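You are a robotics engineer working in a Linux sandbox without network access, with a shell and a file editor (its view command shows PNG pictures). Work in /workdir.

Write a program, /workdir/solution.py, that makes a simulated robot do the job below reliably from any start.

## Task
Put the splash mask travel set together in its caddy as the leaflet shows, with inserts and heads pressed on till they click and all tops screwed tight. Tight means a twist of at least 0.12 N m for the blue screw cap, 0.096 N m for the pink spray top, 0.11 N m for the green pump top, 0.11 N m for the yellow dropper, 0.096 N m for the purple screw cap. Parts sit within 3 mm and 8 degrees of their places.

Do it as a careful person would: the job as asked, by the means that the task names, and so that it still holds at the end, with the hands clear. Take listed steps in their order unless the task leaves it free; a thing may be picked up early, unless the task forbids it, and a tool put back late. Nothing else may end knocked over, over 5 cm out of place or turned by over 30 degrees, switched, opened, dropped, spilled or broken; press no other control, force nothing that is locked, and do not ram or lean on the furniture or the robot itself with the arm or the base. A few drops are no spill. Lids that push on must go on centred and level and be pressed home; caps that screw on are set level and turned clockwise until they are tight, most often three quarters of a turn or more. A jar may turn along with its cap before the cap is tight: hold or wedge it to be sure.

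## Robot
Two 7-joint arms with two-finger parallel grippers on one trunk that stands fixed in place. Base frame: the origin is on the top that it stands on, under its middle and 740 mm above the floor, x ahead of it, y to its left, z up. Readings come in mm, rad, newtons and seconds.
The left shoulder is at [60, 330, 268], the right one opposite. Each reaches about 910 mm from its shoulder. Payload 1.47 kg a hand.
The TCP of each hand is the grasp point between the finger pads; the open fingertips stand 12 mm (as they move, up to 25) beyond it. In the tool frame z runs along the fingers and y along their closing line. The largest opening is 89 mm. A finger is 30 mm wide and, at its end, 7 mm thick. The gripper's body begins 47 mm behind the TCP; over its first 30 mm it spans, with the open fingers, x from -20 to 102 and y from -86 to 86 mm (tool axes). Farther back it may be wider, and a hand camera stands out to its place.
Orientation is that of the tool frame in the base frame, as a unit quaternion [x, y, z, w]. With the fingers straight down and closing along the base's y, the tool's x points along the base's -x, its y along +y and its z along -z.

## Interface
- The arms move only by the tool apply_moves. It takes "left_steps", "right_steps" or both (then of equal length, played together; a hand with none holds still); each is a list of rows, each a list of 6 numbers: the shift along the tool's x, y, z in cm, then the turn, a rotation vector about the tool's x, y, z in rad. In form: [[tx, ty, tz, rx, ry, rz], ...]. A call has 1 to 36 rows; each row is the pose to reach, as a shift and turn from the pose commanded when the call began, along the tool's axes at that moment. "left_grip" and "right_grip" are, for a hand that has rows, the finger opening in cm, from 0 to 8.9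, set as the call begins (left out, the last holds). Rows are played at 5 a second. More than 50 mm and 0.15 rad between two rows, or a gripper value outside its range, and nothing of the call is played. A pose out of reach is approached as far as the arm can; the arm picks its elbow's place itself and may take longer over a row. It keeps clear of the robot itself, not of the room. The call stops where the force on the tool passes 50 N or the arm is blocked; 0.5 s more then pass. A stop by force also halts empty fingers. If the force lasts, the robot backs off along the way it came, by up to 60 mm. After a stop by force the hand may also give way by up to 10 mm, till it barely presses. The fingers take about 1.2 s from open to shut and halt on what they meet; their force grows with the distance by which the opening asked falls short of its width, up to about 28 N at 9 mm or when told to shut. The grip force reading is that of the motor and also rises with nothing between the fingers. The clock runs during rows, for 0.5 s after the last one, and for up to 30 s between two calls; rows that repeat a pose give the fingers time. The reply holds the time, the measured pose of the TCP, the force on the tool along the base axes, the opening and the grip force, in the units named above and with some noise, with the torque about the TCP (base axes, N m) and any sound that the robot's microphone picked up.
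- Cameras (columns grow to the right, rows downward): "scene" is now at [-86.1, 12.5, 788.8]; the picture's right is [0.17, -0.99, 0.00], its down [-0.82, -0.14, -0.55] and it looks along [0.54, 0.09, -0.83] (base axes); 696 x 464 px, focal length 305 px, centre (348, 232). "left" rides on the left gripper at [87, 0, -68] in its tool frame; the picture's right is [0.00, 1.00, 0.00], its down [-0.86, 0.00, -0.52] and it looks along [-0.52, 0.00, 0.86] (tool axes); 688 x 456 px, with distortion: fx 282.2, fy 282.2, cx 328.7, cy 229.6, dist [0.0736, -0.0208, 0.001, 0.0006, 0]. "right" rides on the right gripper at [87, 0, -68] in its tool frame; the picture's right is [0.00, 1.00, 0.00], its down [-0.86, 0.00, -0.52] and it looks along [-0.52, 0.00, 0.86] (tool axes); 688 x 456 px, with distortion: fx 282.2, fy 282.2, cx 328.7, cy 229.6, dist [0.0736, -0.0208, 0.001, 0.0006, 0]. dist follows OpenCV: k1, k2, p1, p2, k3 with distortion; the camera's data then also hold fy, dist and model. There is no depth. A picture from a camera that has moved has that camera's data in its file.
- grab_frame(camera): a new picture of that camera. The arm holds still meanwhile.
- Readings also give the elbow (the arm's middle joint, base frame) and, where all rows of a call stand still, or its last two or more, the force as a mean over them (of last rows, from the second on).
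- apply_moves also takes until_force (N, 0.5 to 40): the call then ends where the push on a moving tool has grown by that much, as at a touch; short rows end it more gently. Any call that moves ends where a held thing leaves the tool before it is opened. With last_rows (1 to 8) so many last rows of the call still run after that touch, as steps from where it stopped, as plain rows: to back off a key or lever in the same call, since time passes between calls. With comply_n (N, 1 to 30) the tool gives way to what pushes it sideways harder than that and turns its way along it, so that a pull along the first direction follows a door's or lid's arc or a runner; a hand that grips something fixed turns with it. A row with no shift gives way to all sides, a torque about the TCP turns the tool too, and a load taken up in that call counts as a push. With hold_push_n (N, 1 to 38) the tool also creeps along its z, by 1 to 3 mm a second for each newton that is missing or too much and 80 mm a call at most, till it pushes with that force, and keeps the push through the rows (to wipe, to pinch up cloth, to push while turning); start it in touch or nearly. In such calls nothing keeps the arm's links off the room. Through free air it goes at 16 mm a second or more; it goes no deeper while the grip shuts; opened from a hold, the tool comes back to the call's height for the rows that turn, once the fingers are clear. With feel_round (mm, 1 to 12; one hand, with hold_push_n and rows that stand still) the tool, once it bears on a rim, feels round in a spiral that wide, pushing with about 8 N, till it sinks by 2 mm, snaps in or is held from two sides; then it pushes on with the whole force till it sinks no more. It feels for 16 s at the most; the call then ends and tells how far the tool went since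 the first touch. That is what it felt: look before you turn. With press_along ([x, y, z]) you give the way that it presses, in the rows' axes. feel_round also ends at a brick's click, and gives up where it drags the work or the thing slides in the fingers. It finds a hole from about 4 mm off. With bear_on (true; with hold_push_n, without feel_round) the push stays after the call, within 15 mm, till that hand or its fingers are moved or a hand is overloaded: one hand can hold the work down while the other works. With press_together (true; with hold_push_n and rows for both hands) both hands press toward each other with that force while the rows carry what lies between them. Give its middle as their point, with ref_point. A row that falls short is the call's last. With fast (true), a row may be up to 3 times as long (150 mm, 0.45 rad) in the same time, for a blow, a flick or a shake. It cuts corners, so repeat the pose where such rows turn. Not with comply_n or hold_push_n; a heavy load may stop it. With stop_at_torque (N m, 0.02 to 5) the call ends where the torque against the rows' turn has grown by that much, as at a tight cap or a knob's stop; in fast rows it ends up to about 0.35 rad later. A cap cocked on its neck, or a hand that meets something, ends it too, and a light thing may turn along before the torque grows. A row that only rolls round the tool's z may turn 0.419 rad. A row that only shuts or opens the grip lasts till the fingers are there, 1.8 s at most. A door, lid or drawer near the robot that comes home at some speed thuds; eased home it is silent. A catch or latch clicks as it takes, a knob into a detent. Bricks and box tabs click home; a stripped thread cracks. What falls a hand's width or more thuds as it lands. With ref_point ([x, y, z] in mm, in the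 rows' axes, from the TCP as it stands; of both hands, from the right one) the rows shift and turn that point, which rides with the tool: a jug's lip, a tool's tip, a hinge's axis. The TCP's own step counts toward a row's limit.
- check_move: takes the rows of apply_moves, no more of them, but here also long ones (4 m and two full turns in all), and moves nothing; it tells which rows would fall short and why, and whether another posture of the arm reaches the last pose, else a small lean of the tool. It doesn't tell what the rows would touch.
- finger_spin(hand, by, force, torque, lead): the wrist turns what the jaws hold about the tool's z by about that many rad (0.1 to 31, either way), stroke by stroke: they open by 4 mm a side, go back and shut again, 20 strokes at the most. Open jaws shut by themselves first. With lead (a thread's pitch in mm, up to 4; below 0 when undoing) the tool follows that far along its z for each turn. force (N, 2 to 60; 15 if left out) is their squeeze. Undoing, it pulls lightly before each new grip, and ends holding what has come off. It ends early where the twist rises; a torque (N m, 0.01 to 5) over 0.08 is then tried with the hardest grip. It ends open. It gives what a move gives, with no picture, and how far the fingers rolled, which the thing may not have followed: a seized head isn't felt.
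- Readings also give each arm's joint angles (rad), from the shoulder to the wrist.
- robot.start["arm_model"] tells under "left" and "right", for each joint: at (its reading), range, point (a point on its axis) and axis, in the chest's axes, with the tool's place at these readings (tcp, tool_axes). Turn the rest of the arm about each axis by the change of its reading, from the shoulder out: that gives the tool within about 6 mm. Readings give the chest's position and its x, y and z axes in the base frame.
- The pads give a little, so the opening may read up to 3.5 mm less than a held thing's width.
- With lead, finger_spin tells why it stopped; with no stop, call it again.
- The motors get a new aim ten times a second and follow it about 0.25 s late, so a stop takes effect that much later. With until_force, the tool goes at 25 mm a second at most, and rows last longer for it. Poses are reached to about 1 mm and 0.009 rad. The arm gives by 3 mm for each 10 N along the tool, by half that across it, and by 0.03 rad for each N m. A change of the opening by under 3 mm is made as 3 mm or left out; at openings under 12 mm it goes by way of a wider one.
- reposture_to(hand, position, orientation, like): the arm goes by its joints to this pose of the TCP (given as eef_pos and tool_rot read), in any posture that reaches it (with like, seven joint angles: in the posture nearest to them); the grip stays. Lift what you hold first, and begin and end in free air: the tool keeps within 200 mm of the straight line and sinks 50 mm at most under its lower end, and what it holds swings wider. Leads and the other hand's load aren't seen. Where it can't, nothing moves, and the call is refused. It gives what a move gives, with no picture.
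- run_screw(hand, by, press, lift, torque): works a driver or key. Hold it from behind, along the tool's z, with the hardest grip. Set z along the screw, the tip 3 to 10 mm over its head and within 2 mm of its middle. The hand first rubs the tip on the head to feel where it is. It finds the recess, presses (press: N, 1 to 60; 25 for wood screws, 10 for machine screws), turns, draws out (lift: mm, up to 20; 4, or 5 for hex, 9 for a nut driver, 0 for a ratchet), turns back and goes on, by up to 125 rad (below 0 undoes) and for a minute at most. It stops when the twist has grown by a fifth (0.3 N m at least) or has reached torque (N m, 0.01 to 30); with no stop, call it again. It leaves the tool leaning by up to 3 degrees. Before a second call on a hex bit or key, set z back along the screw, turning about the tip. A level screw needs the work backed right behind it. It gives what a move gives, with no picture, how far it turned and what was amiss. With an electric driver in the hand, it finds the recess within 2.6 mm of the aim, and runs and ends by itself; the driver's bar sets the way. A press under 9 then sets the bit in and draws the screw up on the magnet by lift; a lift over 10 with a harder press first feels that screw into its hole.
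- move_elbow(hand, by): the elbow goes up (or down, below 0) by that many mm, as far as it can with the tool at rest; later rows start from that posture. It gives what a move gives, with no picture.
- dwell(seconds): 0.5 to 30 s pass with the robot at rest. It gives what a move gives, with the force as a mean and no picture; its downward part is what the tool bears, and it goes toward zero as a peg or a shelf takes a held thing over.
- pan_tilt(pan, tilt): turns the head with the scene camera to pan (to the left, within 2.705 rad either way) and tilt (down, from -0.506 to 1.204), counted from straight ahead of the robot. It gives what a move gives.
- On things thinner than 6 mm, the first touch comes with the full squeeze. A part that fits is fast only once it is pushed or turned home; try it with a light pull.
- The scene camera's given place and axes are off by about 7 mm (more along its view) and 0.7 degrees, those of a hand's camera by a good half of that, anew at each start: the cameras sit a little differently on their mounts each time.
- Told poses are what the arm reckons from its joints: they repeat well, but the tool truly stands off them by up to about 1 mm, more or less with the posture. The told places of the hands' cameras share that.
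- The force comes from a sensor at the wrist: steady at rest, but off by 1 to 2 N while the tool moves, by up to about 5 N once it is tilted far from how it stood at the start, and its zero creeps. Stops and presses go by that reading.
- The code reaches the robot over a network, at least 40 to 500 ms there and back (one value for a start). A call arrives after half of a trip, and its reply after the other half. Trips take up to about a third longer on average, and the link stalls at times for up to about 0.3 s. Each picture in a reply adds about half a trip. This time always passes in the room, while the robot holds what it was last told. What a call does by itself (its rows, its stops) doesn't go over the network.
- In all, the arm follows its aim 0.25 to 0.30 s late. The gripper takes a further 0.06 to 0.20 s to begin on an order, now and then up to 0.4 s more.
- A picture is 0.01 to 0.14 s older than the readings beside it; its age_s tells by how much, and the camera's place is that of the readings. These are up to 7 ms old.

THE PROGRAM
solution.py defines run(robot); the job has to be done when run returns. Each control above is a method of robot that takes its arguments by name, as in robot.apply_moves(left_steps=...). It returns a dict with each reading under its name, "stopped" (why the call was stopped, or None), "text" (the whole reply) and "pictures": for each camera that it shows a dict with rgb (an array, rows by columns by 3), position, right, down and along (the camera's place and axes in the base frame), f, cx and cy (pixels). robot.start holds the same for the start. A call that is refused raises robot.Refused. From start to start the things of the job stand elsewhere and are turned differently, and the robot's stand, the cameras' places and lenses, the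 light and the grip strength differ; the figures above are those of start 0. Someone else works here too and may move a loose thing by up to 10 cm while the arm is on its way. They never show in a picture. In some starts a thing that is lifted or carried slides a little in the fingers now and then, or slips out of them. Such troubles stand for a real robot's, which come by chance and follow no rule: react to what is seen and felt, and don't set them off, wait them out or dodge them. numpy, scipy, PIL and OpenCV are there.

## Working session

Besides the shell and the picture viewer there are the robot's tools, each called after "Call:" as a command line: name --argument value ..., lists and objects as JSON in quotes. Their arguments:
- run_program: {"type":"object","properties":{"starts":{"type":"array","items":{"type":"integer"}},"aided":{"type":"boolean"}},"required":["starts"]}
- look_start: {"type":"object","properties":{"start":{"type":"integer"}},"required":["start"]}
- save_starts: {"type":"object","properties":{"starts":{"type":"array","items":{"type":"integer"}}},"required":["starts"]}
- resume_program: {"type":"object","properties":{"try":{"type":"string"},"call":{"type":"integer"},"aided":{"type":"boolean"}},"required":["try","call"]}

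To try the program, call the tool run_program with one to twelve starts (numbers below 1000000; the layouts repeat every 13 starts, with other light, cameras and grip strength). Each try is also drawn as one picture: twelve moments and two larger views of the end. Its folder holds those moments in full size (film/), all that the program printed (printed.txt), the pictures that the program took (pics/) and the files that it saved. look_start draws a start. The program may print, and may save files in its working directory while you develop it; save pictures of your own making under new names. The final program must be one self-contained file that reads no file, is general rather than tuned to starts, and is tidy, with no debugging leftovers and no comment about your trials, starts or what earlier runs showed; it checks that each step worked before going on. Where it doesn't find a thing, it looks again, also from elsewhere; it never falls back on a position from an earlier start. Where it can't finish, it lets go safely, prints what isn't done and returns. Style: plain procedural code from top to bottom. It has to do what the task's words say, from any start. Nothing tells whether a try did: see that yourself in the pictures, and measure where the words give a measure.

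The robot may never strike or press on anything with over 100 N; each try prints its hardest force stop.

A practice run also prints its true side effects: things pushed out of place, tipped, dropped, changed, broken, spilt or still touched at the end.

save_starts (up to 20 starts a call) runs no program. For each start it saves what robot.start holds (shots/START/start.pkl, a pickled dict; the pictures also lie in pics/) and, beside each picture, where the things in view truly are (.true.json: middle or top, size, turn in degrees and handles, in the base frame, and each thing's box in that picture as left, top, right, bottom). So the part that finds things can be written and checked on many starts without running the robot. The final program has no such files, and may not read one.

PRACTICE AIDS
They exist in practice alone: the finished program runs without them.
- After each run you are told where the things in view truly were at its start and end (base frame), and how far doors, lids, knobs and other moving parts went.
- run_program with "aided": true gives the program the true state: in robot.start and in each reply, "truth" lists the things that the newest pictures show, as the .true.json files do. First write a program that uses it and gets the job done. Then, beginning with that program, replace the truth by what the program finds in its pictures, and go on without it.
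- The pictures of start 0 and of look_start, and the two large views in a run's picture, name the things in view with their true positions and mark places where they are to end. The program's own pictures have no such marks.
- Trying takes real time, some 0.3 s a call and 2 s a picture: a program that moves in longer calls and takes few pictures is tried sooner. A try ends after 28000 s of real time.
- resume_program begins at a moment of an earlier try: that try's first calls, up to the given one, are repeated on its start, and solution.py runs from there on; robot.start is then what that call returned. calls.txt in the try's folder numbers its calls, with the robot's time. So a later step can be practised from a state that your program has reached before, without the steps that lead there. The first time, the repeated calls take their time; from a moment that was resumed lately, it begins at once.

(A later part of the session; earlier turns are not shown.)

```bash
cd /workdir; cat > dev/base.py <<'EOF'
import numpy as np, os, sys
from scipy.spatial.transform import Rotation as Rot
np.set_printoptions(precision=2,suppress=True,linewidth=160)
S={}
def down(yaw=0.0, pitch=0.0):
    """yaw 0: camera toward the robot; pitch>0 leans the fingers toward the tool's -x."""
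    return Rot.from_euler('z',yaw,degrees=True)*Rot.from_quat([0,1,0,0])*Rot.from_euler('y',-pitch,degrees=True)
def pose(h):
    r=S['r']; return np.array(r[h+'_eef_pos'],float), Rot.from_quat(r[h+'_tool_rot'])
def rep(r,h,tag=''):
    print(tag,'t',r['time'],h,r[h+'_eef_pos'],'F',r[h+'_force'],'T',r[h+'_torque'],'op',r[h+'_opening'],'gf',r[h+'_grip_force'],'j',r[h+'_joint angles'],'stop',r['stopped'])
def rows_to(h,p,R,step=40,ang=0.13,n=None,spin=None):
    p0,R0=pose(h)
    d=R0.inv().apply(np.array(p,float)-p0); w=(R0.inv()*R).as_rotvec()
    n=n or int(max(1,np.ceil(np.linalg.norm(d)/step),np.ceil(np.linalg.norm(w)/ang)))
    return [list(d*(i+1)/n/10)+list(w*(i+1)/n) for i in range(n)]
def go(h,p,R=None,grip=None,step=40,hold=0,**kw):
    R=R if R is not None else pose(h)[1]
    rows=rows_to(h,p,R,step); rows+= [rows[-1]]*hold
    a={h+'_steps':[[float(x) for x in r] for r in rows]}
    if grip is not None: a[h+'_grip']=grip/10
    S['r']=S['robot'].apply_moves(**a,**kw); rep(S['r'],h,'go')
    return S['r']
def call(name,**kw):
    r=getattr(S['robot'],name)(**kw)
    if 'left_eef_pos' in r: S['r']=r
    return r
def init(robot):
    S['robot']=robot; S['r']=robot.start
EOF
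cat > dev/e1.py <<'EOF'
def run(robot):
    init(robot)
    print(os.getcwd(), os.listdir('.'), os.path.exists('/workdir/dev'))
    r=go('left',[430,200,300],down(90)); print(r['text']); print(r.keys(), r['pictures'].keys())
    r=go('left',[430,200,300],down(-90))
EOF
cat > dev/e1.py <<'EOF'
def run(robot):
    init(robot)
    print(os.getcwd(), os.listdir('.'), os.path.exists('/workdir/dev'))
    r=go('left',[430,250,300],down(-90)); print(r['text']); print(r.keys(), r['pictures'].keys())
    r=go('left',[430,150,300],down(-179))
    r=go('left',[370,30,220],down(180,25))
    r=call('grab_frame',camera='left'); print(r['text'], r.keys())
    for y,z,x in ((130,230,290),(30,230,290),(-80,230,290),(-80,150,330),(30,150,330),(130,150,330)):
        go('left',[x,y,z],down(180,25)); call('grab_frame',camera='left')
EOF
cat dev/base.py dev/e1.py > solution.py
```

```text
(no output)
```

Call:
run_program --starts '[0]'

```text
start 0: the program ran to its end; ended at 13 s after 16 calls; force stops 0; side effects: none; picture: runs/003_start0/film.png
truly, at the start (base frame, mm): blue travel bottle middle [503.0, -150.0, 54.0], turned 90.0 degrees; pink travel bottle middle [383.0, -280.0, 51.0], turned 90.0 degrees; green travel bottle middle [503.0, -220.0, 51.0], turned 90.0 degrees; yellow travel bottle middle [383.0, -140.0, 41.0], turned 90.0 degrees; purple travel bottle middle [383.0, -210.0, 41.0], turned 90.0 degrees; small funnel middle [341.0, 382.0, 69.0], turned 90.0 degrees; cream spatula middle [407.0, 382.0, 84.0], turned 90.0 degrees; blue flow reducer middle [405.0, 222.0, 64.0], turned 90.0 degrees; yellow dropper wiper middle [405.0, 274.0, 64.0], turned 90.0 degrees; purple ball insert middle [405.0, 326.0, 67.0], turned 90.0 degrees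; blue screw cap middle [508.0, 210.0, 22.0], turned 90.0 degrees; pink spray top middle [341.0, 222.0, 60.0], turned 90.0 degrees; green pump top middle [341.0, 274.0, 58.0], turned 90.0 degrees; yellow dropper middle [341.0, 326.0, 73.0], turned 90.0 degrees; purple screw cap middle [508.0, 270.0, 25.0], turned 90.0 degrees; pink spray hood middle [508.0, 330.0, 21.0], turned 90.0 degrees
truly, at the end (base frame, mm): blue travel bottle middle [503.0, -150.0, 54.0], turned 90.0 degrees; pink travel bottle middle [383.0, -280.0, 51.0], turned 90.0 degrees; green travel bottle middle [503.0, -220.0, 51.0], turned 90.0 degrees; yellow travel bottle middle [383.0, -140.0, 41.0], turned 90.0 degrees; purple travel bottle middle [383.0, -210.0, 41.0], turned 90.0 degrees; small funnel middle [341.0, 382.0, 69.0], turned 90.0 degrees; cream spatula middle [407.0, 382.0, 84.0], turned 90.0 degrees; blue flow reducer middle [405.0, 222.0, 64.0], turned 90.0 degrees; yellow dropper wiper middle [405.0, 274.0, 64.0], turned 90.0 degrees; purple ball insert middle [405.0, 326.0, 67.0], turned 90.0 degrees; blue screw cap middle [508.0, 210.0, 22.0], turned 90.0 degrees; pink spray top middle [341.0, 222.0, 60.0], turned 90.0 degrees; green pump top middle [341.0, 274.0, 58.0], turned 90.0 degrees; yellow dropper middle [341.0, 326.0, 73.0], turned 90.0 degrees; purple screw cap middle [508.0, 270.0, 25.0], turned 90.0 degrees; pink spray hood middle [508.0, 330.0, 21.0], turned 90.0 degrees
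07, -3.058]
left_elbow: [330.1, 449.9, 232.9]
left hand out of reach, approached as far as the arm can: row 12 (row 12: the arm would meet the robot's body; short by 3.0 mm and 0.052 rad)
right_eef_pos: [665.2, -330.1, 216.0]
right_tool_rot: [0.0, 1.0, 0.0, 0.0]
right_force: [-0.4, -0.1, 0.2]
right_torque: [0.01, -0.06, 0.0]
right_opening: 88.8
right_grip_force: 0.0
right_joint angles: [0.812, 0.934, -1.358, 1.381, 0.904, 1.517, 2.662]
right_elbow: [263.9, -190.1, 434.0]
left joints allow a turn about the tool's z of: [0.0, -6.283]
chest position: [-0.3, 0.1, 267.8]
chest axes: [[1.0, -0.0002, 0.0], [0.0002, 1.0, 0.0], [0.0, 0.0, 1.0]]
head pan, tilt: [0.168, 0.988]
dict_keys(['stopped', 'text', 'time', 'left_eef_pos', 'left_tool_rot', 'left_force', 'left_torque', 'left_opening', 'left_grip_force', 'left_joint angles', 'left_elbow', 'left hand out of reach, approached as far as the arm can', 'right_eef_pos', 'right_tool_rot', 'right_force', 'right_torque', 'right_opening', 'right_grip_force', 'right_joint angles', 'right_elbow', "left joints allow a turn about the tool's z of", 'chest position', 'chest axes', 'head pan, tilt', 'pictures']) dict_keys([])
go t 4.0 left [422.1, 255.3, 305.0] F [-0.1, 0.3, -0.2] T [-0.05, -0.02, 0.01] op 88.8 gf 0.1 j [2.662, -1.855, -0.426, 1.99, -1.318, 2.721, -3.061] stop None
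go t 5.2 left [422.0, 255.2, 305.1] F [-0.3, 0.3, 0.1] T [-0.06, -0.05, 0.0] op 88.8 gf 0.0 j [2.662, -1.855, -0.426, 1.99, -1.318, 2.721, -3.061] stop None
taken dict_keys(['stopped', 'text', 'taken', 'pictures'])
go t 6.4 left [422.0, 255.2, 305.1] F [-0.3, 0.4, 0.1] T [-0.06, -0.04, 0.01] op 88.8 gf 0.1 j [2.662, -1.855, -0.426, 1.99, -1.318, 2.721, -3.061] stop None
go t 7.5 left [422.0, 255.2, 305.1] F [-0.3, 0.1, 0.0] T [-0.03, -0.04, 0.01] op 88.8 gf 0.0 j [2.662, -1.855, -0.426, 1.99, -1.318, 2.721, -3.061] stop None
go t 8.7 left [422.0, 255.2, 305.1] F [-0.3, 0.4, -0.1] T [-0.07, -0.05, 0.01] op 88.8 gf 0.0 j [2.662, -1.855, -0.426, 1.99, -1.318, 2.721, -3.061] stop None
go t 9.9 left [422.0, 255.2, 305.1] F [-0.1, 0.2, -0.2] T [-0.04, -0.02, 0.01] op 88.8 gf 0.0 j [2.662, -1.855, -0.426, 1.99, -1.318, 2.721, -3.061] stop None
go t 11.1 left [422.0, 255.2, 305.1] F [-0.2, 0.1, -0.2] T [-0.03, -0.03, 0.01] op 88.8 gf 0.2 j [2.662, -1.855, -0.426, 1.99, -1.318, 2.721, -3.061] stop None
go t 12.3 left [422.0, 255.2, 305.1] F [-0.5, 0.1, -0.1] T [-0.02, -0.08, 0.01] op 88.8 gf 0.1 j [2.662, -1.855, -0.426, 1.99, -1.318, 2.721, -3.061] stop None
```

```bash
cd /workdir; head -c 1200 runs/003_start0/printed.txt; ls runs/003_start0 runs/003_start0/pics; cat runs/003_start0/calls.txt | cut -c1-200; cat > dev/e1.py <<'EOF'
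def run(robot):
    init(robot)
    r=go('left',[430,250,300],down(90))
    r=go('left',[430,150,300],down(179))
    r=go('left',[370,30,220],down(180,25))
    r=call('grab_frame',camera='left')
    for y,z,x in ((130,240,270),(30,240,270),(-80,240,270),(-80,150,310),(30,150,310),(130,150,310)):
        go('left',[x,y,z],down(180,25)); call('grab_frame',camera='left')
EOF
cat dev/base.py dev/e1.py > solution.py
```

```text
/workdir/runs/003_start0 ['.link', 'solution.py', 'printed.txt', 'pics'] True
go t 3.1 left [422.1, 254.8, 304.4] F [-0.2, 0.3, -0.1] T [-0.04, -0.03, 0.01] op 88.8 gf 0.0 j [2.648, -1.85, -0.438, 1.993, -1.314, 2.707, -3.058] stop None
time: 3.1
left_eef_pos: [422.1, 254.8, 304.4]
left_tool_rot: [0.645, 0.764, 0.0, -0.001]
left_force: [-0.2, 0.3, -0.1]
left_torque: [-0.04, -0.03, 0.01]
left_opening: 88.8
left_grip_force: 0.0
left_joint angles: [2.648, -1.85, -0.438, 1.993, -1.314, 2.707, -3.058]
left_elbow: [330.1, 449.9, 232.9]
left hand out of reach, approached as far as the arm can: row 12 (row 12: the arm would meet the robot's body; short by 3.0 mm and 0.052 rad)
right_eef_pos: [665.2, -330.1, 216.0]
right_tool_rot: [0.0, 1.0, 0.0, 0.0]
right_force: [-0.4, -0.1, 0.2]
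right_torque: [0.01, -0.06, 0.0]
right_opening: 88.8
right_grip_force: 0.0
right_joint angles: [0.812, 0.934, -1.358, 1.381, 0.904, 1.517, 2.662]
right_elbow: [263.9, -190.1, 434.0]
left joints allow a turn about the tool's z of: [0.0, -6.283]
chest position: [-0.3, 0.1, 267.8]
chest axes: [[1.0, -0.0002, 0.0], [0.0002, 1.0, 0.0], [0.0, 0.0, 1.0]]
head pan, tilt: [0.168, 0.988]
dict_keys(['stopped', 'text', 'timeruns/003_start0:
calls.txt
film
film.png
pics
printed.txt
solution.py

runs/003_start0/pics:
000_left.json
000_left.png
000_right.json
000_right.png
000_scene.json
000_scene.png
005_left.json
005_left.png
007_left.json
007_left.png
009_left.json
009_left.png
011_left.json
011_left.png
013_left.json
013_left.png
016_left.json
016_left.png
018_left.json
018_left.png
1 3.1 s apply_moves
2 4.0 s apply_moves
3 5.2 s apply_moves
4 5.3 s grab_frame
5 6.4 s apply_moves
6 6.5 s grab_frame
7 7.5 s apply_moves
8 7.7 s grab_frame
9 8.7 s apply_moves
10 8.9 s grab_frame
11 9.9 s apply_moves
12 10.1 s grab_frame
13 11.1 s apply_moves
14 11.3 s grab_frame
15 12.3 s apply_moves
16 12.4 s grab_frame
```

Call:
run_program --starts '[0]'

```text
start 0: the program ran to its end; ended at 20 s after 16 calls; force stops 0; side effects: none; picture: runs/004_start0/film.png
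truly, at the start (base frame, mm): blue travel bottle middle [503.0, -150.0, 54.0], turned 90.0 degrees; pink travel bottle middle [383.0, -280.0, 51.0], turned 90.0 degrees; green travel bottle middle [503.0, -220.0, 51.0], turned 90.0 degrees; yellow travel bottle middle [383.0, -140.0, 41.0], turned 90.0 degrees; purple travel bottle middle [383.0, -210.0, 41.0], turned 90.0 degrees; small funnel middle [341.0, 382.0, 69.0], turned 90.0 degrees; cream spatula middle [407.0, 382.0, 84.0], turned 90.0 degrees; blue flow reducer middle [405.0, 222.0, 64.0], turned 90.0 degrees; yellow dropper wiper middle [405.0, 274.0, 64.0], turned 90.0 degrees; purple ball insert middle [405.0, 326.0, 67.0], turned 90.0 degrees; blue screw cap middle [508.0, 210.0, 22.0], turned 90.0 degrees; pink spray top middle [341.0, 222.0, 60.0], turned 90.0 degrees; green pump top middle [341.0, 274.0, 58.0], turned 90.0 degrees; yellow dropper middle [341.0, 326.0, 73.0], turned 90.0 degrees; purple screw cap middle [508.0, 270.0, 25.0], turned 90.0 degrees; pink spray hood middle [508.0, 330.0, 21.0], turned 90.0 degrees
truly, at the end (base frame, mm): blue travel bottle middle [503.0, -150.0, 54.0], turned 90.0 degrees; pink travel bottle middle [383.0, -280.0, 51.0], turned 90.0 degrees; green travel bottle middle [503.0, -220.0, 51.0], turned 90.0 degrees; yellow travel bottle middle [383.0, -140.0, 41.0], turned 90.0 degrees; purple travel bottle middle [383.0, -210.0, 41.0], turned 90.0 degrees; small funnel middle [341.0, 382.0, 69.0], turned 90.0 degrees; cream spatula middle [407.0, 382.0, 84.0], turned 90.0 degrees; yellow dropper wiper middle [405.0, 274.0, 64.0], turned 90.0 degrees; purple ball insert middle [405.0, 326.0, 67.0], turned 90.0 degrees; pink spray top middle [341.0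, 222.0, 60.0], turned 90.0 degrees; green pump top middle [341.0, 274.0, 58.0], turned 90.0 degrees; yellow dropper middle [341.0, 326.0, 73.0], turned 90.0 degrees; purple screw cap middle [508.0, 270.0, 25.0], turned 90.0 degrees; pink spray hood middle [508.0, 330.0, 21.0], turned 90.0 degrees; white pump head middle [515.0, 390.0, 17.0], turned 90.0 degrees; travel set board middle [433.0, 40.0, 32.0], turned 90.0 degrees
go t 3.3 left [430.3, 250.5, 299.4] F [-0.5, 0.5, -0.2] T [-0.07, -0.08, 0.0] op 88.8 gf 0.0 j [0.12, -0.337, 0.08, 2.173, 0.024, 1.309, -1.377] stop None
go t 6.4 left [429.0, 149.3, 300.8] F [-0.2, 0.1, 0.0] T [-0.02, -0.02, 0.01] op 88.8 gf 0.1 j [0.005, -0.257, 0.396, 2.079, 0.106, 1.299, 0.337] stop None
go t 8.0 left [369.2, 30.4, 219.9] F [0.1, -0.1, 0.2] T [0.01, 0.0, 0.0] op 88.8 gf 0.1 j [0.131, 0.176, 0.539, 1.869, 0.173, 1.466, 0.632] stop None
go t 10.0 left [271.0, 130.6, 240.7] F [-0.2, -0.4, 0.0] T [0.04, -0.02, -0.03] op 88.8 gf 0.2 j [0.026, -0.36, 0.476, 2.302, 0.346, 1.573, 0.375] stop None
go t 11.6 left [269.5, 28.8, 239.7] F [-0.4, 0.4, -0.3] T [-0.08, -0.01, 0.03] op 88.8 gf 0.1 j [0.098, -0.131, 0.641, 2.114, 0.363, 1.485, 0.623] stop None
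go t 13.9 left [269.8, -75.9, 239.7] F [0.1, 0.3, 0.0] T [-0.04, 0.03, 0.02] op 88.8 gf 0.1 j [0.23, 0.19, 0.745, 1.843, 0.234, 1.408, 0.918] stop None
go t 16.3 left [310.2, -79.9, 150.9] F [0.1, 0.3, -0.3] T [-0.04, 0.02, 0.02] op 88.8 gf 0.0 j [0.274, 0.403, 0.677, 1.855, 0.11, 1.23, 0.895] stop None
go t 17.9 left [310.0, 30.0, 149.6] F [-0.3, 0.1, 0.4] T [0.0, -0.06, 0.0] op 88.8 gf 0.1 j [0.082, 0.108, 0.649, 2.168, 0.243, 1.225, 0.62] stop None
go t 19.5 left [310.1, 130.1, 151.2] F [0.3, 0.2, 0.0] T [-0.02, 0.05, 0.02] op 88.8 gf 0.1 j [-0.021, -0.11, 0.538, 2.36, 0.272, 1.278, 0.374] stop None
```

```bash
cd /workdir; ls runs/004_start0/pics; python3 -c "
from PIL import Image
import glob
fs=sorted(glob.glob('runs/004_start0/pics/*_left.png'))[1:]
Image.open(fs[0]).rotate(180).resize((1376,912),Image.LANCZOS).save('dev/a.png')
"
```

```text
000_left.json
000_left.png
000_right.json
000_right.png
000_scene.json
000_scene.png
005_left.json
005_left.png
007_left.json
007_left.png
010_left.json
010_left.png
012_left.json
012_left.png
014_left.json
014_left.png
017_left.json
017_left.png
019_left.json
019_left.png
```

View /workdir/dev/a.png

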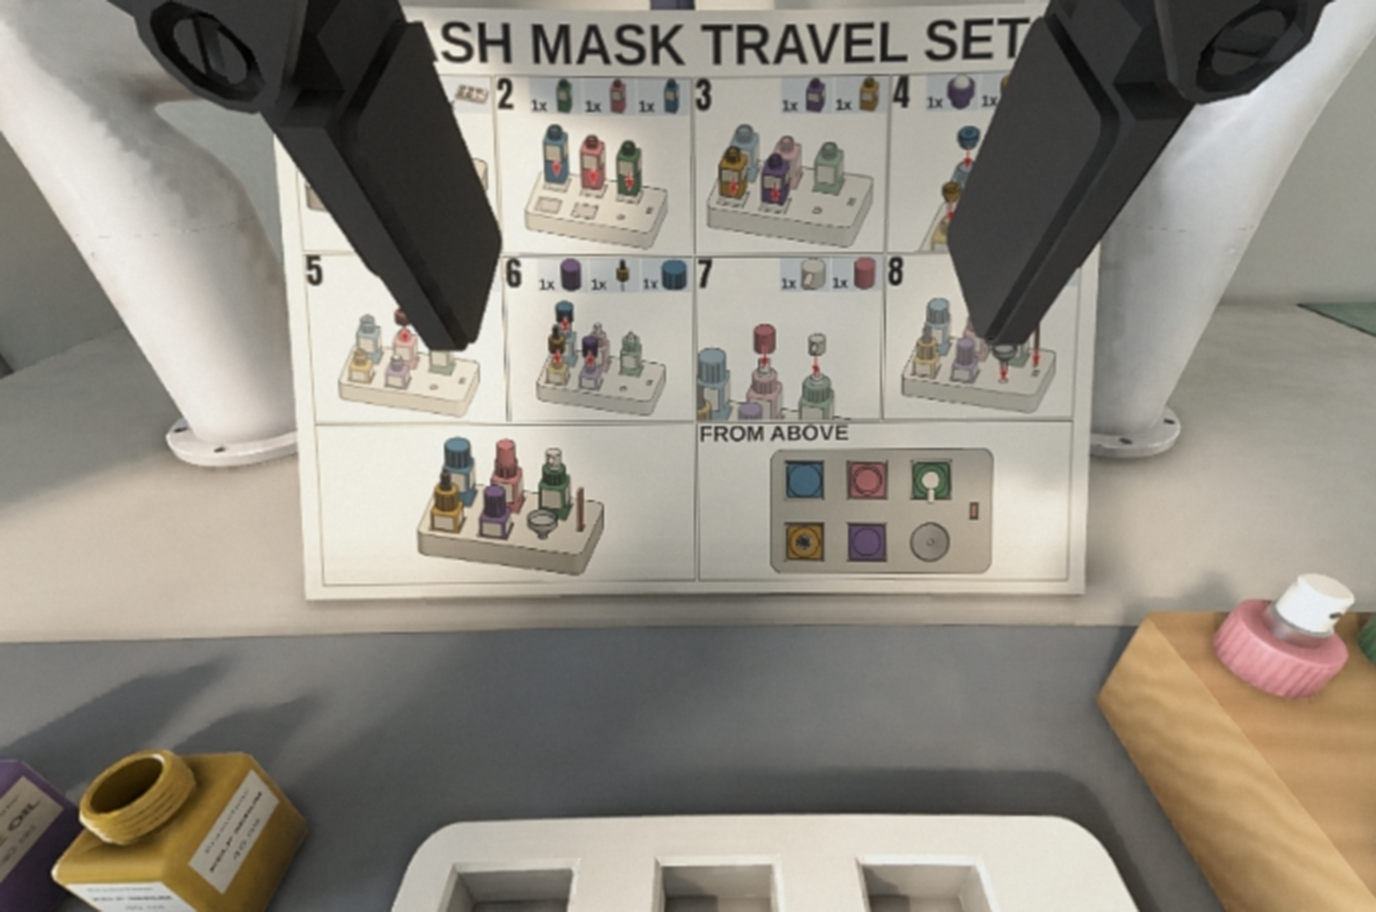

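```bash
cd /workdir; python3 -c "
from PIL import Image
import glob
fs=sorted(glob.glob('runs/004_start0/pics/*_left.png'))[2:]
for k in range(2):
    W=Image.new('RGB',(1376,912*3//1))
    ims=[Image.open(f).rotate(180) for f in fs[3*k:3*k+3]]
    W=Image.new('RGB',(688*3,456))
    for j,im in enumerate(ims): W.paste(im,(j*688,0))
    W.save(f'dev/a{k}.png')
"
```

```text
(no output)
```

View /workdir/dev/a0.png

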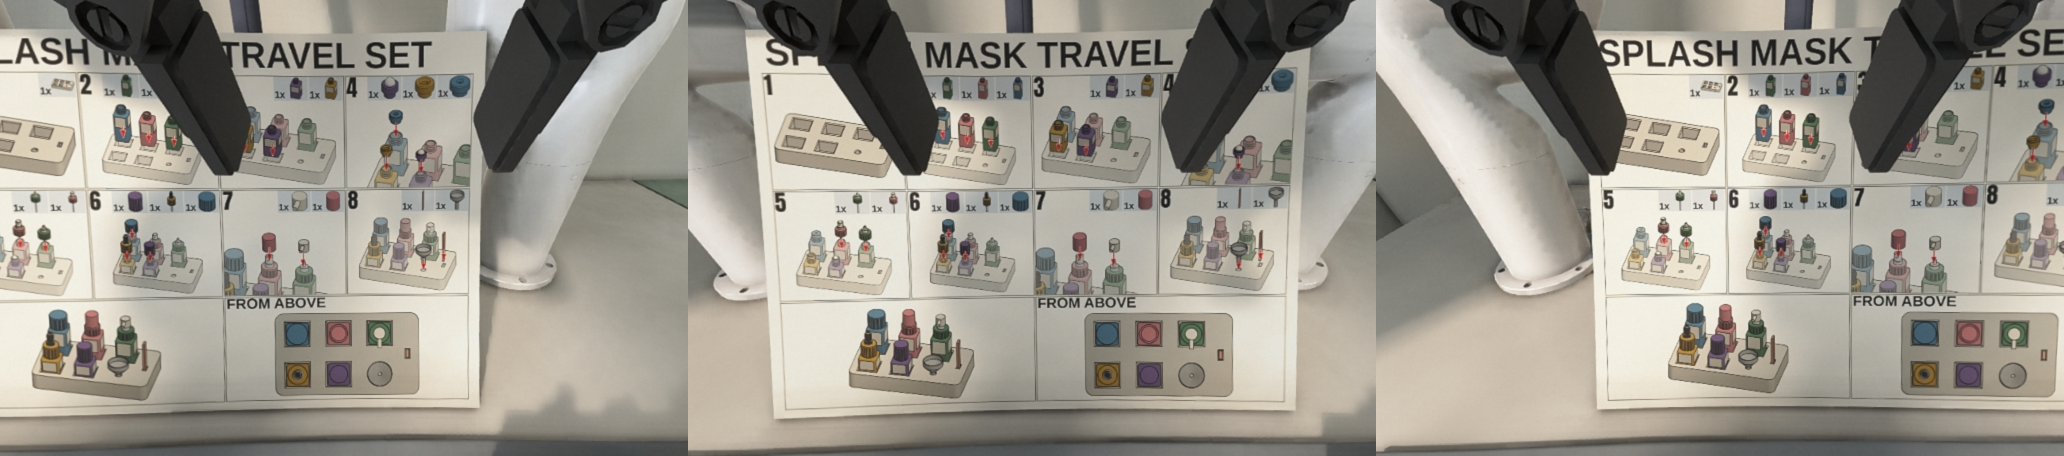

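View /workdir/dev/a1.png

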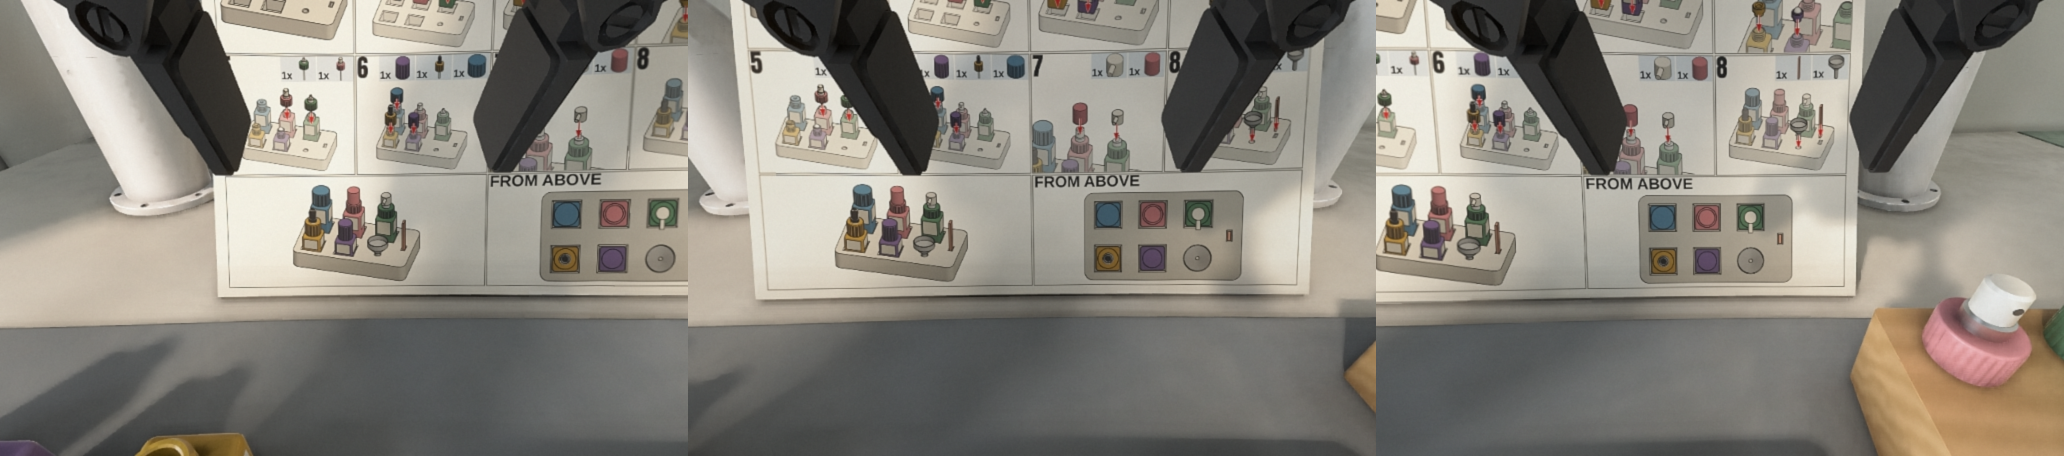

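```bash
cd /workdir; python3 -c "
from PIL import Image
a=Image.open('runs/004_start0/pics/017_left.png').rotate(180).crop((120,165,600,295)).resize((1920,520),Image.LANCZOS)
b=Image.open('runs/004_start0/pics/019_left.png').rotate(180).crop((0,45,480,175)).resize((1920,520),Image.LANCZOS)
W=Image.new('RGB',(1920,1040)); W.paste(a,(0,0)); W.paste(b,(0,520)); W.save('dev/a.png')
"
```

```text
(no output)
```

View /workdir/dev/a.png

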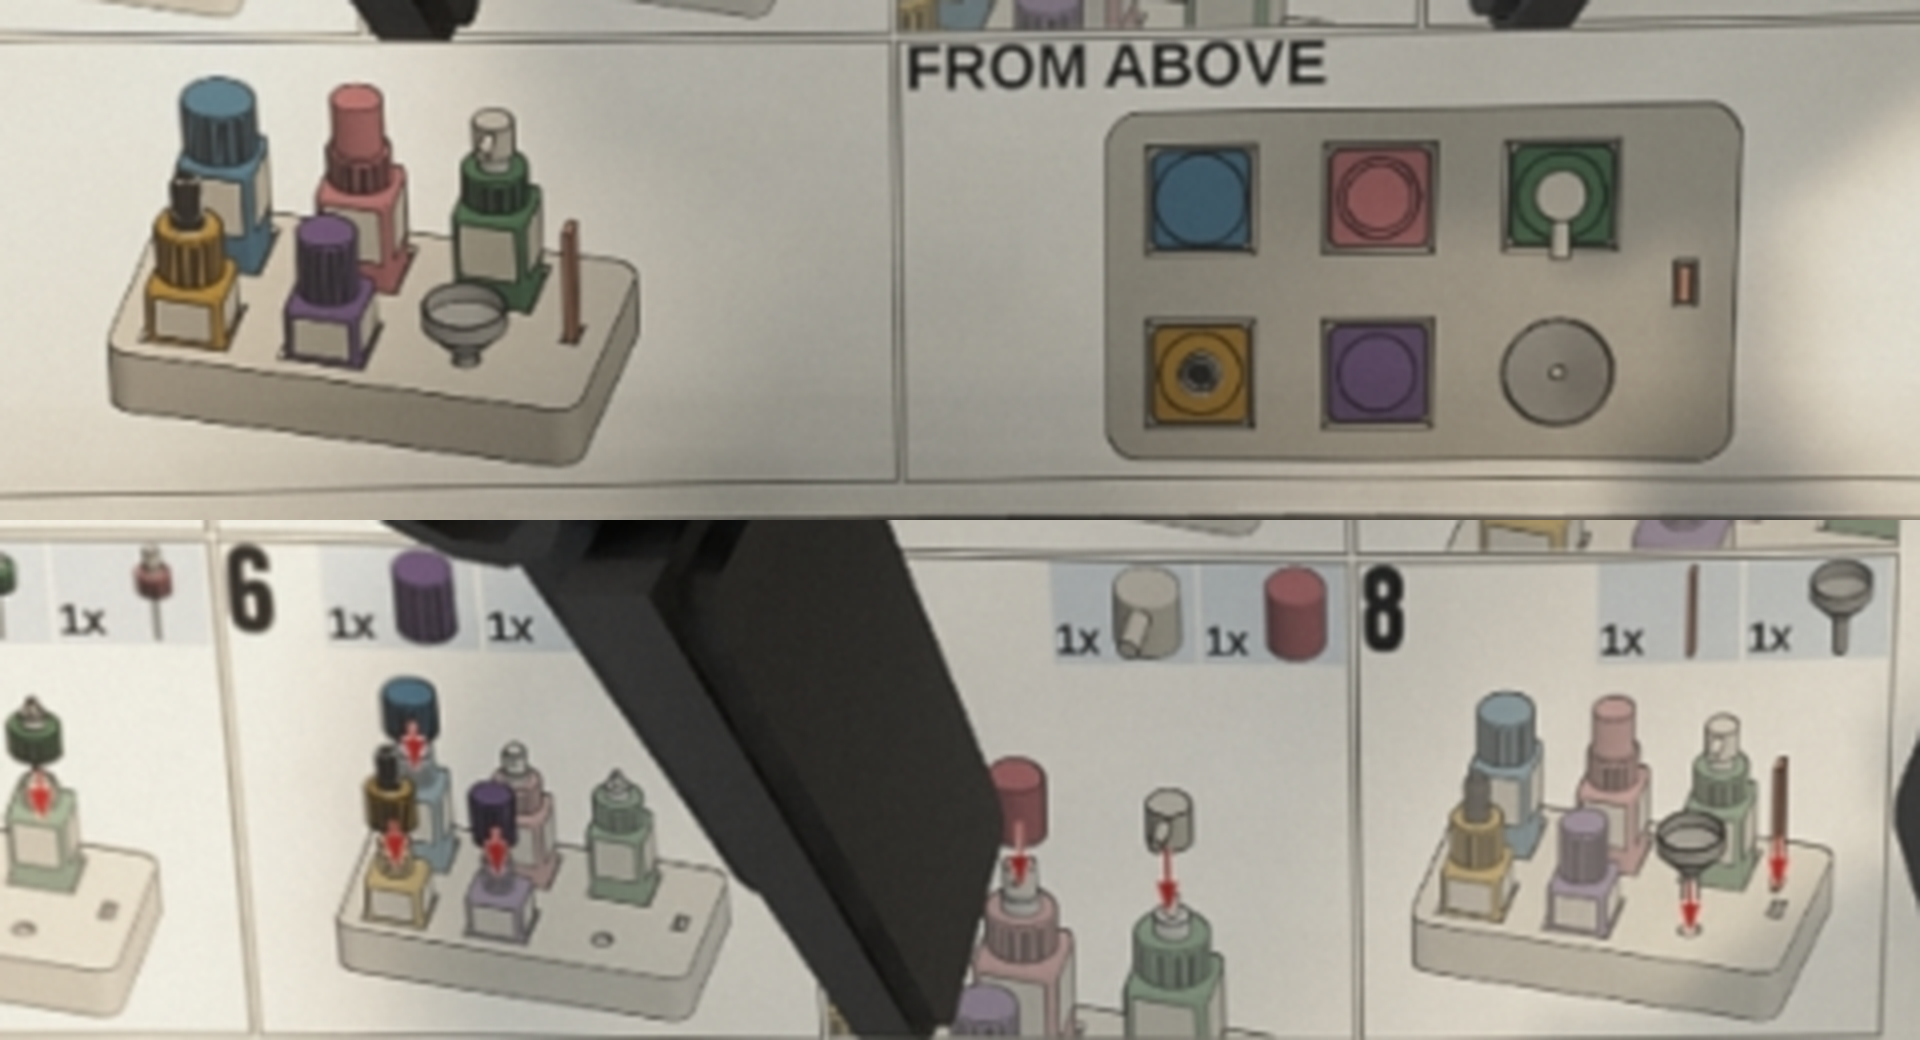

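```bash
cd /workdir; cat > dev/e2.py <<'EOF'
import pickle
def shot(h,tag):
    r=call('grab_frame',camera=h)
    print(tag, [ (t['name'],t['centre'],t['size']) for t in r.get('truth',[]) if 'board' in t['name'] or 'white' in t['name']] if isinstance(r.get('truth'),list) else r.get('truth'))
def run(robot):
    init(robot)
    print(robot.start['truth'])
    for p,yaw,pitch in (([400,300,170],0,0),([380,250,150],45,0),([380,250,150],90,0),([450,300,160],180,0),([480,300,110],180,25),([470,370,100],180,35),([470,240,100],180,35),([480,300,200],90,0),([340,300,170],90,20),([400,300,170],90,20),([433,40,200],90,0),([433,40,130],90,0),([433,40,130],180,0),([433,40,130],45,0),([433,40,130],0,0),([400,40,200],0,-30),([400,300,250],0,-30)):
        go('left',p,down(yaw,pitch)); shot('left',(p,yaw,pitch))
    go('right',[500,-250,250],down(0,0))
    for p,yaw,pitch in (([440,-200,220],0,0),([400,-180,150],-45,0),([420,-200,160],-90,0),([480,-200,160],-170,0),([560,-190,130],-180,30)):
        go('right',p,down(yaw,pitch)); shot('right',(p,yaw,pitch))
EOF
cat dev/base.py dev/e2.py > solution.py
```

```text
(no output)
```

Call:
run_program --starts '[0]' --aided true

```text
start 0: the program ran to its end; ended at 53 s after 45 calls; force stops 0; side effects: travel set leaflet is still touched; picture: runs/005_start0/film.png
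truly, at the start (base frame, mm): blue travel bottle middle [503.0, -150.0, 54.0], turned 90.0 degrees; pink travel bottle middle [383.0, -280.0, 51.0], turned 90.0 degrees; green travel bottle middle [503.0, -220.0, 51.0], turned 90.0 degrees; yellow travel bottle middle [383.0, -140.0, 41.0], turned 90.0 degrees; purple travel bottle middle [383.0, -210.0, 41.0], turned 90.0 degrees; small funnel middle [341.0, 382.0, 69.0], turned 90.0 degrees; cream spatula middle [407.0, 382.0, 84.0], turned 90.0 degrees; blue flow reducer middle [405.0, 222.0, 64.0], turned 90.0 degrees; yellow dropper wiper middle [405.0, 274.0, 64.0], turned 90.0 degrees; purple ball insert middle [405.0, 326.0, 67.0], turned 90.0 degrees; blue screw cap middle [508.0, 210.0, 22.0], turned 90.0 degrees; pink spray top middle [341.0, 222.0, 60.0], turned 90.0 degrees; green pump top middle [341.0, 274.0, 58.0], turned 90.0 degrees; yellow dropper middle [341.0, 326.0, 73.0], turned 90.0 degrees; purple screw cap middle [508.0, 270.0, 25.0], turned 90.0 degrees; pink spray hood middle [508.0, 330.0, 21.0], turned 90.0 degrees
truly, at the end (base frame, mm): blue travel bottle middle [503.0, -150.0, 54.0], turned 90.0 degrees; pink travel bottle middle [383.0, -280.0, 51.0], turned 90.0 degrees; green travel bottle middle [503.0, -220.0, 51.0], turned 90.0 degrees; yellow travel bottle middle [383.0, -140.0, 41.0], turned 90.0 degrees; purple travel bottle middle [383.0, -210.0, 41.0], turned 90.0 degrees; small funnel middle [341.0, 382.0, 69.0], turned 90.0 degrees; cream spatula middle [407.0, 382.0, 84.0], turned 90.0 degrees; blue flow reducer middle [405.0, 222.0, 64.0], turned 90.0 degrees; yellow dropper wiper middle [405.0, 274.0, 64.0], turned 90.0 degrees; purple ball insert middle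 [405.0, 326.0, 67.0], turned 90.0 degrees; blue screw cap middle [508.0, 210.0, 22.0], turned 90.0 degrees; pink spray top middle [341.0, 222.0, 60.0], turned 90.0 degrees; green pump top middle [341.0, 274.0, 58.0], turned 90.0 degrees; yellow dropper middle [341.0, 326.0, 73.0], turned 90.0 degrees; purple screw cap middle [508.0, 270.0, 25.0], turned 90.0 degrees; pink spray hood middle [508.0, 330.0, 21.0], turned 90.0 degrees
o t 29.7 left [433.5, 41.3, 129.1] F [-0.2, 0.0, 0.0] T [0.0, -0.04, 0.0] op 88.8 gf 0.0 j [0.213, 0.148, 0.454, 2.183, -0.089, 0.822, 0.723] stop None
([433, 40, 130], 180, 0) []
go t 34.4 left [432.7, 39.8, 130.9] F [-0.4, 0.5, -0.1] T [-0.06, -0.06, 0.0] op 88.8 gf 0.1 j [-0.049, 0.18, 0.73, 2.171, -0.162, 0.843, -1.581] stop None
([433, 40, 130], 45, 0) []
go t 36.5 left [433.1, 39.9, 130.0] F [-0.2, 0.2, 0.0] T [-0.03, -0.03, 0.01] op 88.8 gf 0.0 j [-0.129, 0.197, 0.813, 2.173, -0.195, 0.841, -2.334] stop None
([433, 40, 130], 0, 0) []
go t 38.5 left [400.0, 39.7, 199.8] F [0.4, 0.1, -0.1] T [-0.01, 0.07, 0.01] op 88.8 gf 0.0 j [-0.141, 0.419, 0.829, 1.738, 0.026, 1.525, -2.436] stop None
([400, 40, 200], 0, -30) []
go t 41.7 left [400.9, 300.6, 249.7] F [0.2, -0.2, -0.4] T [0.02, 0.07, -0.02] op 88.8 gf 0.1 j [-1.321, 0.759, 1.747, 1.932, -0.445, 1.848, -2.501] stop None
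([400, 300, 250], 0, -30) []
go t 43.6 right [499.8, -250.8, 250.4] F [-0.2, -0.1, 0.6] T [0.02, -0.01, 0.01] op 88.8 gf 0.1 j [1.651, 0.836, -1.866, 2.019, 0.796, 1.47, 2.698] stop None
go t 44.9 right [439.8, -199.5, 219.5] F [0.1, -0.2, 0.4] T [0.03, 0.01, 0.01] op 88.8 gf 0.0 j [1.922, 0.965, -1.951, 2.217, 0.869, 1.475, 2.763] stop None
([440, -200, 220], 0, 0) []
go t 47.2 right [412.1, -184.3, 179.3] F [0.1, 0.0, 0.0] T [0.01, 0.01, 0.0] op 88.8 gf 0.1 j [1.641, 1.862, -2.161, 2.32, 1.41, 2.178, 3.075] stop stopped in row 7 (right hand): the arm was blocked (forearm on something outside); the commanded pose is now the measured one
([400, -180, 150], -45, 0) []
go t 49.2 right [407.9, -180.7, 198.8] F [-0.1, -0.1, 0.2] T [0.02, -0.01, -0.01] op 88.8 gf 0.0 j [1.611, 1.852, -2.225, 2.311, 1.396, 2.225, 3.06] stop stopped in row 2 (right hand): the arm was blocked (forearm on something outside); the commanded pose is now the measured one
([420, -200, 160], -90, 0) []
go t 51.3 right [403.8, -179.7, 215.8] F [-0.1, 0.3, 0.2] T [-0.03, -0.01, 0.0] op 88.8 gf 0.1 j [1.571, 1.861, -2.293, 2.302, 1.388, 2.283, 3.054] stop stopped in row 2 (right hand): the arm was blocked (upper arm on something outside); the commanded pose is now the measured one
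([480, -200, 160], -170, 0) []
go t 52.5 right [403.5, -177.0, 218.6] F [-0.4, 0.5, 0.3] T [-0.06, -0.05, 0.0] op 88.8 gf 0.0 j [1.55, 1.876, -2.316, 2.299, 1.403, 2.314, 3.058] stop stopped in row 2 (right hand): the arm was blocked (upper arm on something outside); the commanded pose is now the measured one
([560, -190, 130], -180, 30) []
```

View /workdir/runs/005_start0/film.png

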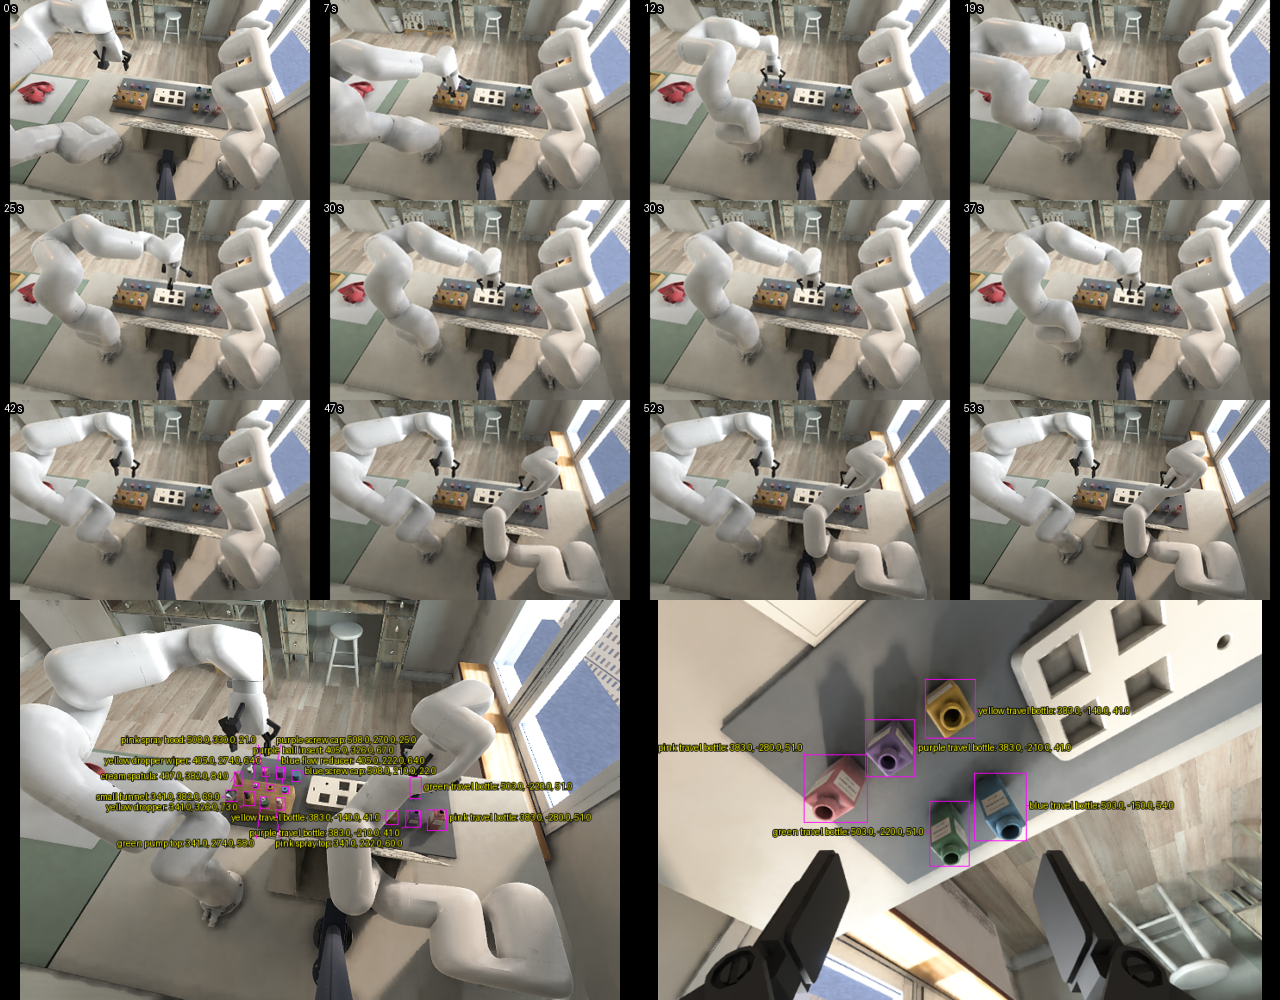

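```bash
cd /workdir; head -c 600 runs/005_start0/printed.txt; echo; sed -n 2,24p runs/005_start0/printed.txt | cut -c1-200; ls runs/005_start0/pics/*.png | xargs -n1 basename | tr '\n' ' '; cat > dev/mont.py <<'EOF'
import sys
from PIL import Image
out=sys.argv[1]; cols=int(sys.argv[2]); sc=float(sys.argv[3]); fs=sys.argv[4:]
ims=[Image.open(f).convert('RGB') for f in fs]
ims=[i.resize((int(i.width*sc),int(i.height*sc)),Image.LANCZOS) for i in ims]
w=max(i.width for i in ims); h=max(i.height for i in ims)
W=Image.new('RGB',(w*cols,h*((len(ims)+cols-1)//cols)))
for j,i in enumerate(ims): W.paste(i,((j%cols)*w,(j//cols)*h))
W.save(out)
EOF
python3 dev/mont.py dev/a.png 2 1.3 $(ls runs/005_start0/pics/*_left.png | sed -n '2p;3p;5p;6p')
```

```text
[{'name': 'blue travel bottle', 'centre': [503.0, -150.0, 54.0], 'size': [34.0, 34.0, 92.0], 'yaw': 90.0, 'tilt': 0, 'foot_top_z': [8.0, 100.0]}, {'name': 'pink travel bottle', 'centre': [383.0, -280.0, 51.0], 'size': [34.0, 34.0, 86.0], 'yaw': 90.0, 'tilt': 0, 'foot_top_z': [8.0, 94.0]}, {'name': 'green travel bottle', 'centre': [503.0, -220.0, 51.0], 'size': [34.0, 34.0, 86.0], 'yaw': 90.0, 'tilt': 0, 'foot_top_z': [8.0, 94.0]}, {'name': 'yellow travel bottle', 'centre': [383.0, -140.0, 41.0], 'size': [34.0, 34.0, 66.0], 'yaw': 90.0, 'tilt': 0, 'foot_top_z': [8.0, 74.0]}, {'name': 'purple tr
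go t 1.7 left [400.1, 300.0, 169.4] F [-0.5, 0.2, 0.0] T [-0.04, -0.06, 0.0] op 88.8 gf 0.0 j [0.407, -0.375, -0.309, 2.573, -0.14, 0.937, -2.937] stop None
([400, 300, 170], 0, 0) []
go t 4.0 left [379.2, 250.3, 150.2] F [0.1, 0.2, 0.0] T [-0.04, 0.01, 0.01] op 88.8 gf 0.2 j [0.342, -0.375, -0.096, 2.649, -0.049, 0.866, -2.077] stop None
([380, 250, 150], 45, 0) []
go t 6.6 left [380.6, 249.6, 150.2] F [0.0, -0.1, -0.1] T [0.01, 0.01, 0.0] op 88.8 gf 0.1 j [0.22, -0.367, 0.026, 2.644, 0.01, 0.866, -1.335] stop None
([380, 250, 150], 90, 0) []
go t 10.2 left [449.8, 300.7, 160.9] F [-0.6, 0.1, 0.0] T [-0.02, -0.1, -0.01] op 88.8 gf 0.0 j [-0.052, -0.173, 0.124, 2.431, 0.03, 0.883, 0.059] stop None
([450, 300, 160], 180, 0) []
go t 12.0 left [479.7, 299.8, 109.8] F [0.1, 0.6, 0.1] T [-0.09, -0.01, 0.05] op 88.8 gf 0.2 j [-0.051, 0.326, 0.117, 1.951, -0.009, 1.295, 0.073] stop None
([480, 300, 110], 180, 25) []
go t 13.5 left [470.1, 369.8, 99.6] F [0.1, -0.1, -0.1] T [0.0, 0.04, 0.01] op 88.8 gf 0.1 j [-0.154, 0.471, 0.094, 1.798, -0.077, 1.489, -0.028] stop None
([470, 370, 100], 180, 35) []
go t 15.2 left [469.8, 239.6, 100.0] F [0.0, 0.4, -0.4] T [-0.06, 0.04, 0.04] op 88.8 gf 0.0 j [0.003, 0.492, 0.187, 1.773, 0.021, 1.487, 0.187] stop None
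([470, 240, 100], 180, 35) []
go t 18.9 left [480.4, 301.2, 200.3] F [0.2, -0.1, 0.2] T [0.0, 0.04, 0.01] op 88.8 gf 0.1 j [-0.143, -0.133, 0.204, 2.267, 0.035, 1.002, -1.531] stop None
([480, 300, 200], 90, 0) []
go t 20.8 left [339.0, 298.9, 169.9] F [-0.6, 0.2, -0.1] T [-0.03, -0.06, -0.02] op 88.8 gf 0.0 j [-0.084, -0.559, 0.414, 2.705, -0.134, 1.052, -1.236] stop None
([340, 300, 170], 90, 20) []
go t 22.3 left [401.0, 300.4, 169.9] F [-0.3, -0.1, 0.2] T [0.0, -0.03, -0.01] op 88.8 gf 0.1 j [-0.171, -0.314, 0.436, 2.524, -0.246, 1.007, -1.187] stop None
([400, 300, 170], 90, 20) []
go t 24.8 left [432.7, 40.1, 200.0] F [-0.2, 0.6, 0.4] T [-0.07, -0.03, 0.0] op 88.8 gf 0.1 j [0.051, 0.047, 0.623, 2.08, -0.042, 1.025, -0.878] stop None
([433, 40, 200], 90, 0) []
go t 26.1 left [433.2, 39.0, 129.8] F [-0.8, -0.1, 0.2] T [0.02, -0.11, 0.01] op 88.8 gf 0.0 j [0.07, 0.168, 0.606, 2.173, -0.124, 0.834, -0.812] stop None
000_left.png 000_right.png 000_scene.png 002_left.png 004_left.png 007_left.png 009_left.png 012_left.png 014_left.png 016_left.png 019_left.png 021_left.png 023_left.png 026_left.png 028_left.png 030_left.png 033_left.png 036_left.png 038_left.png 041_left.png 044_right.png 047_right.png 049_right.png 051_right.png 054_right.png 
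```

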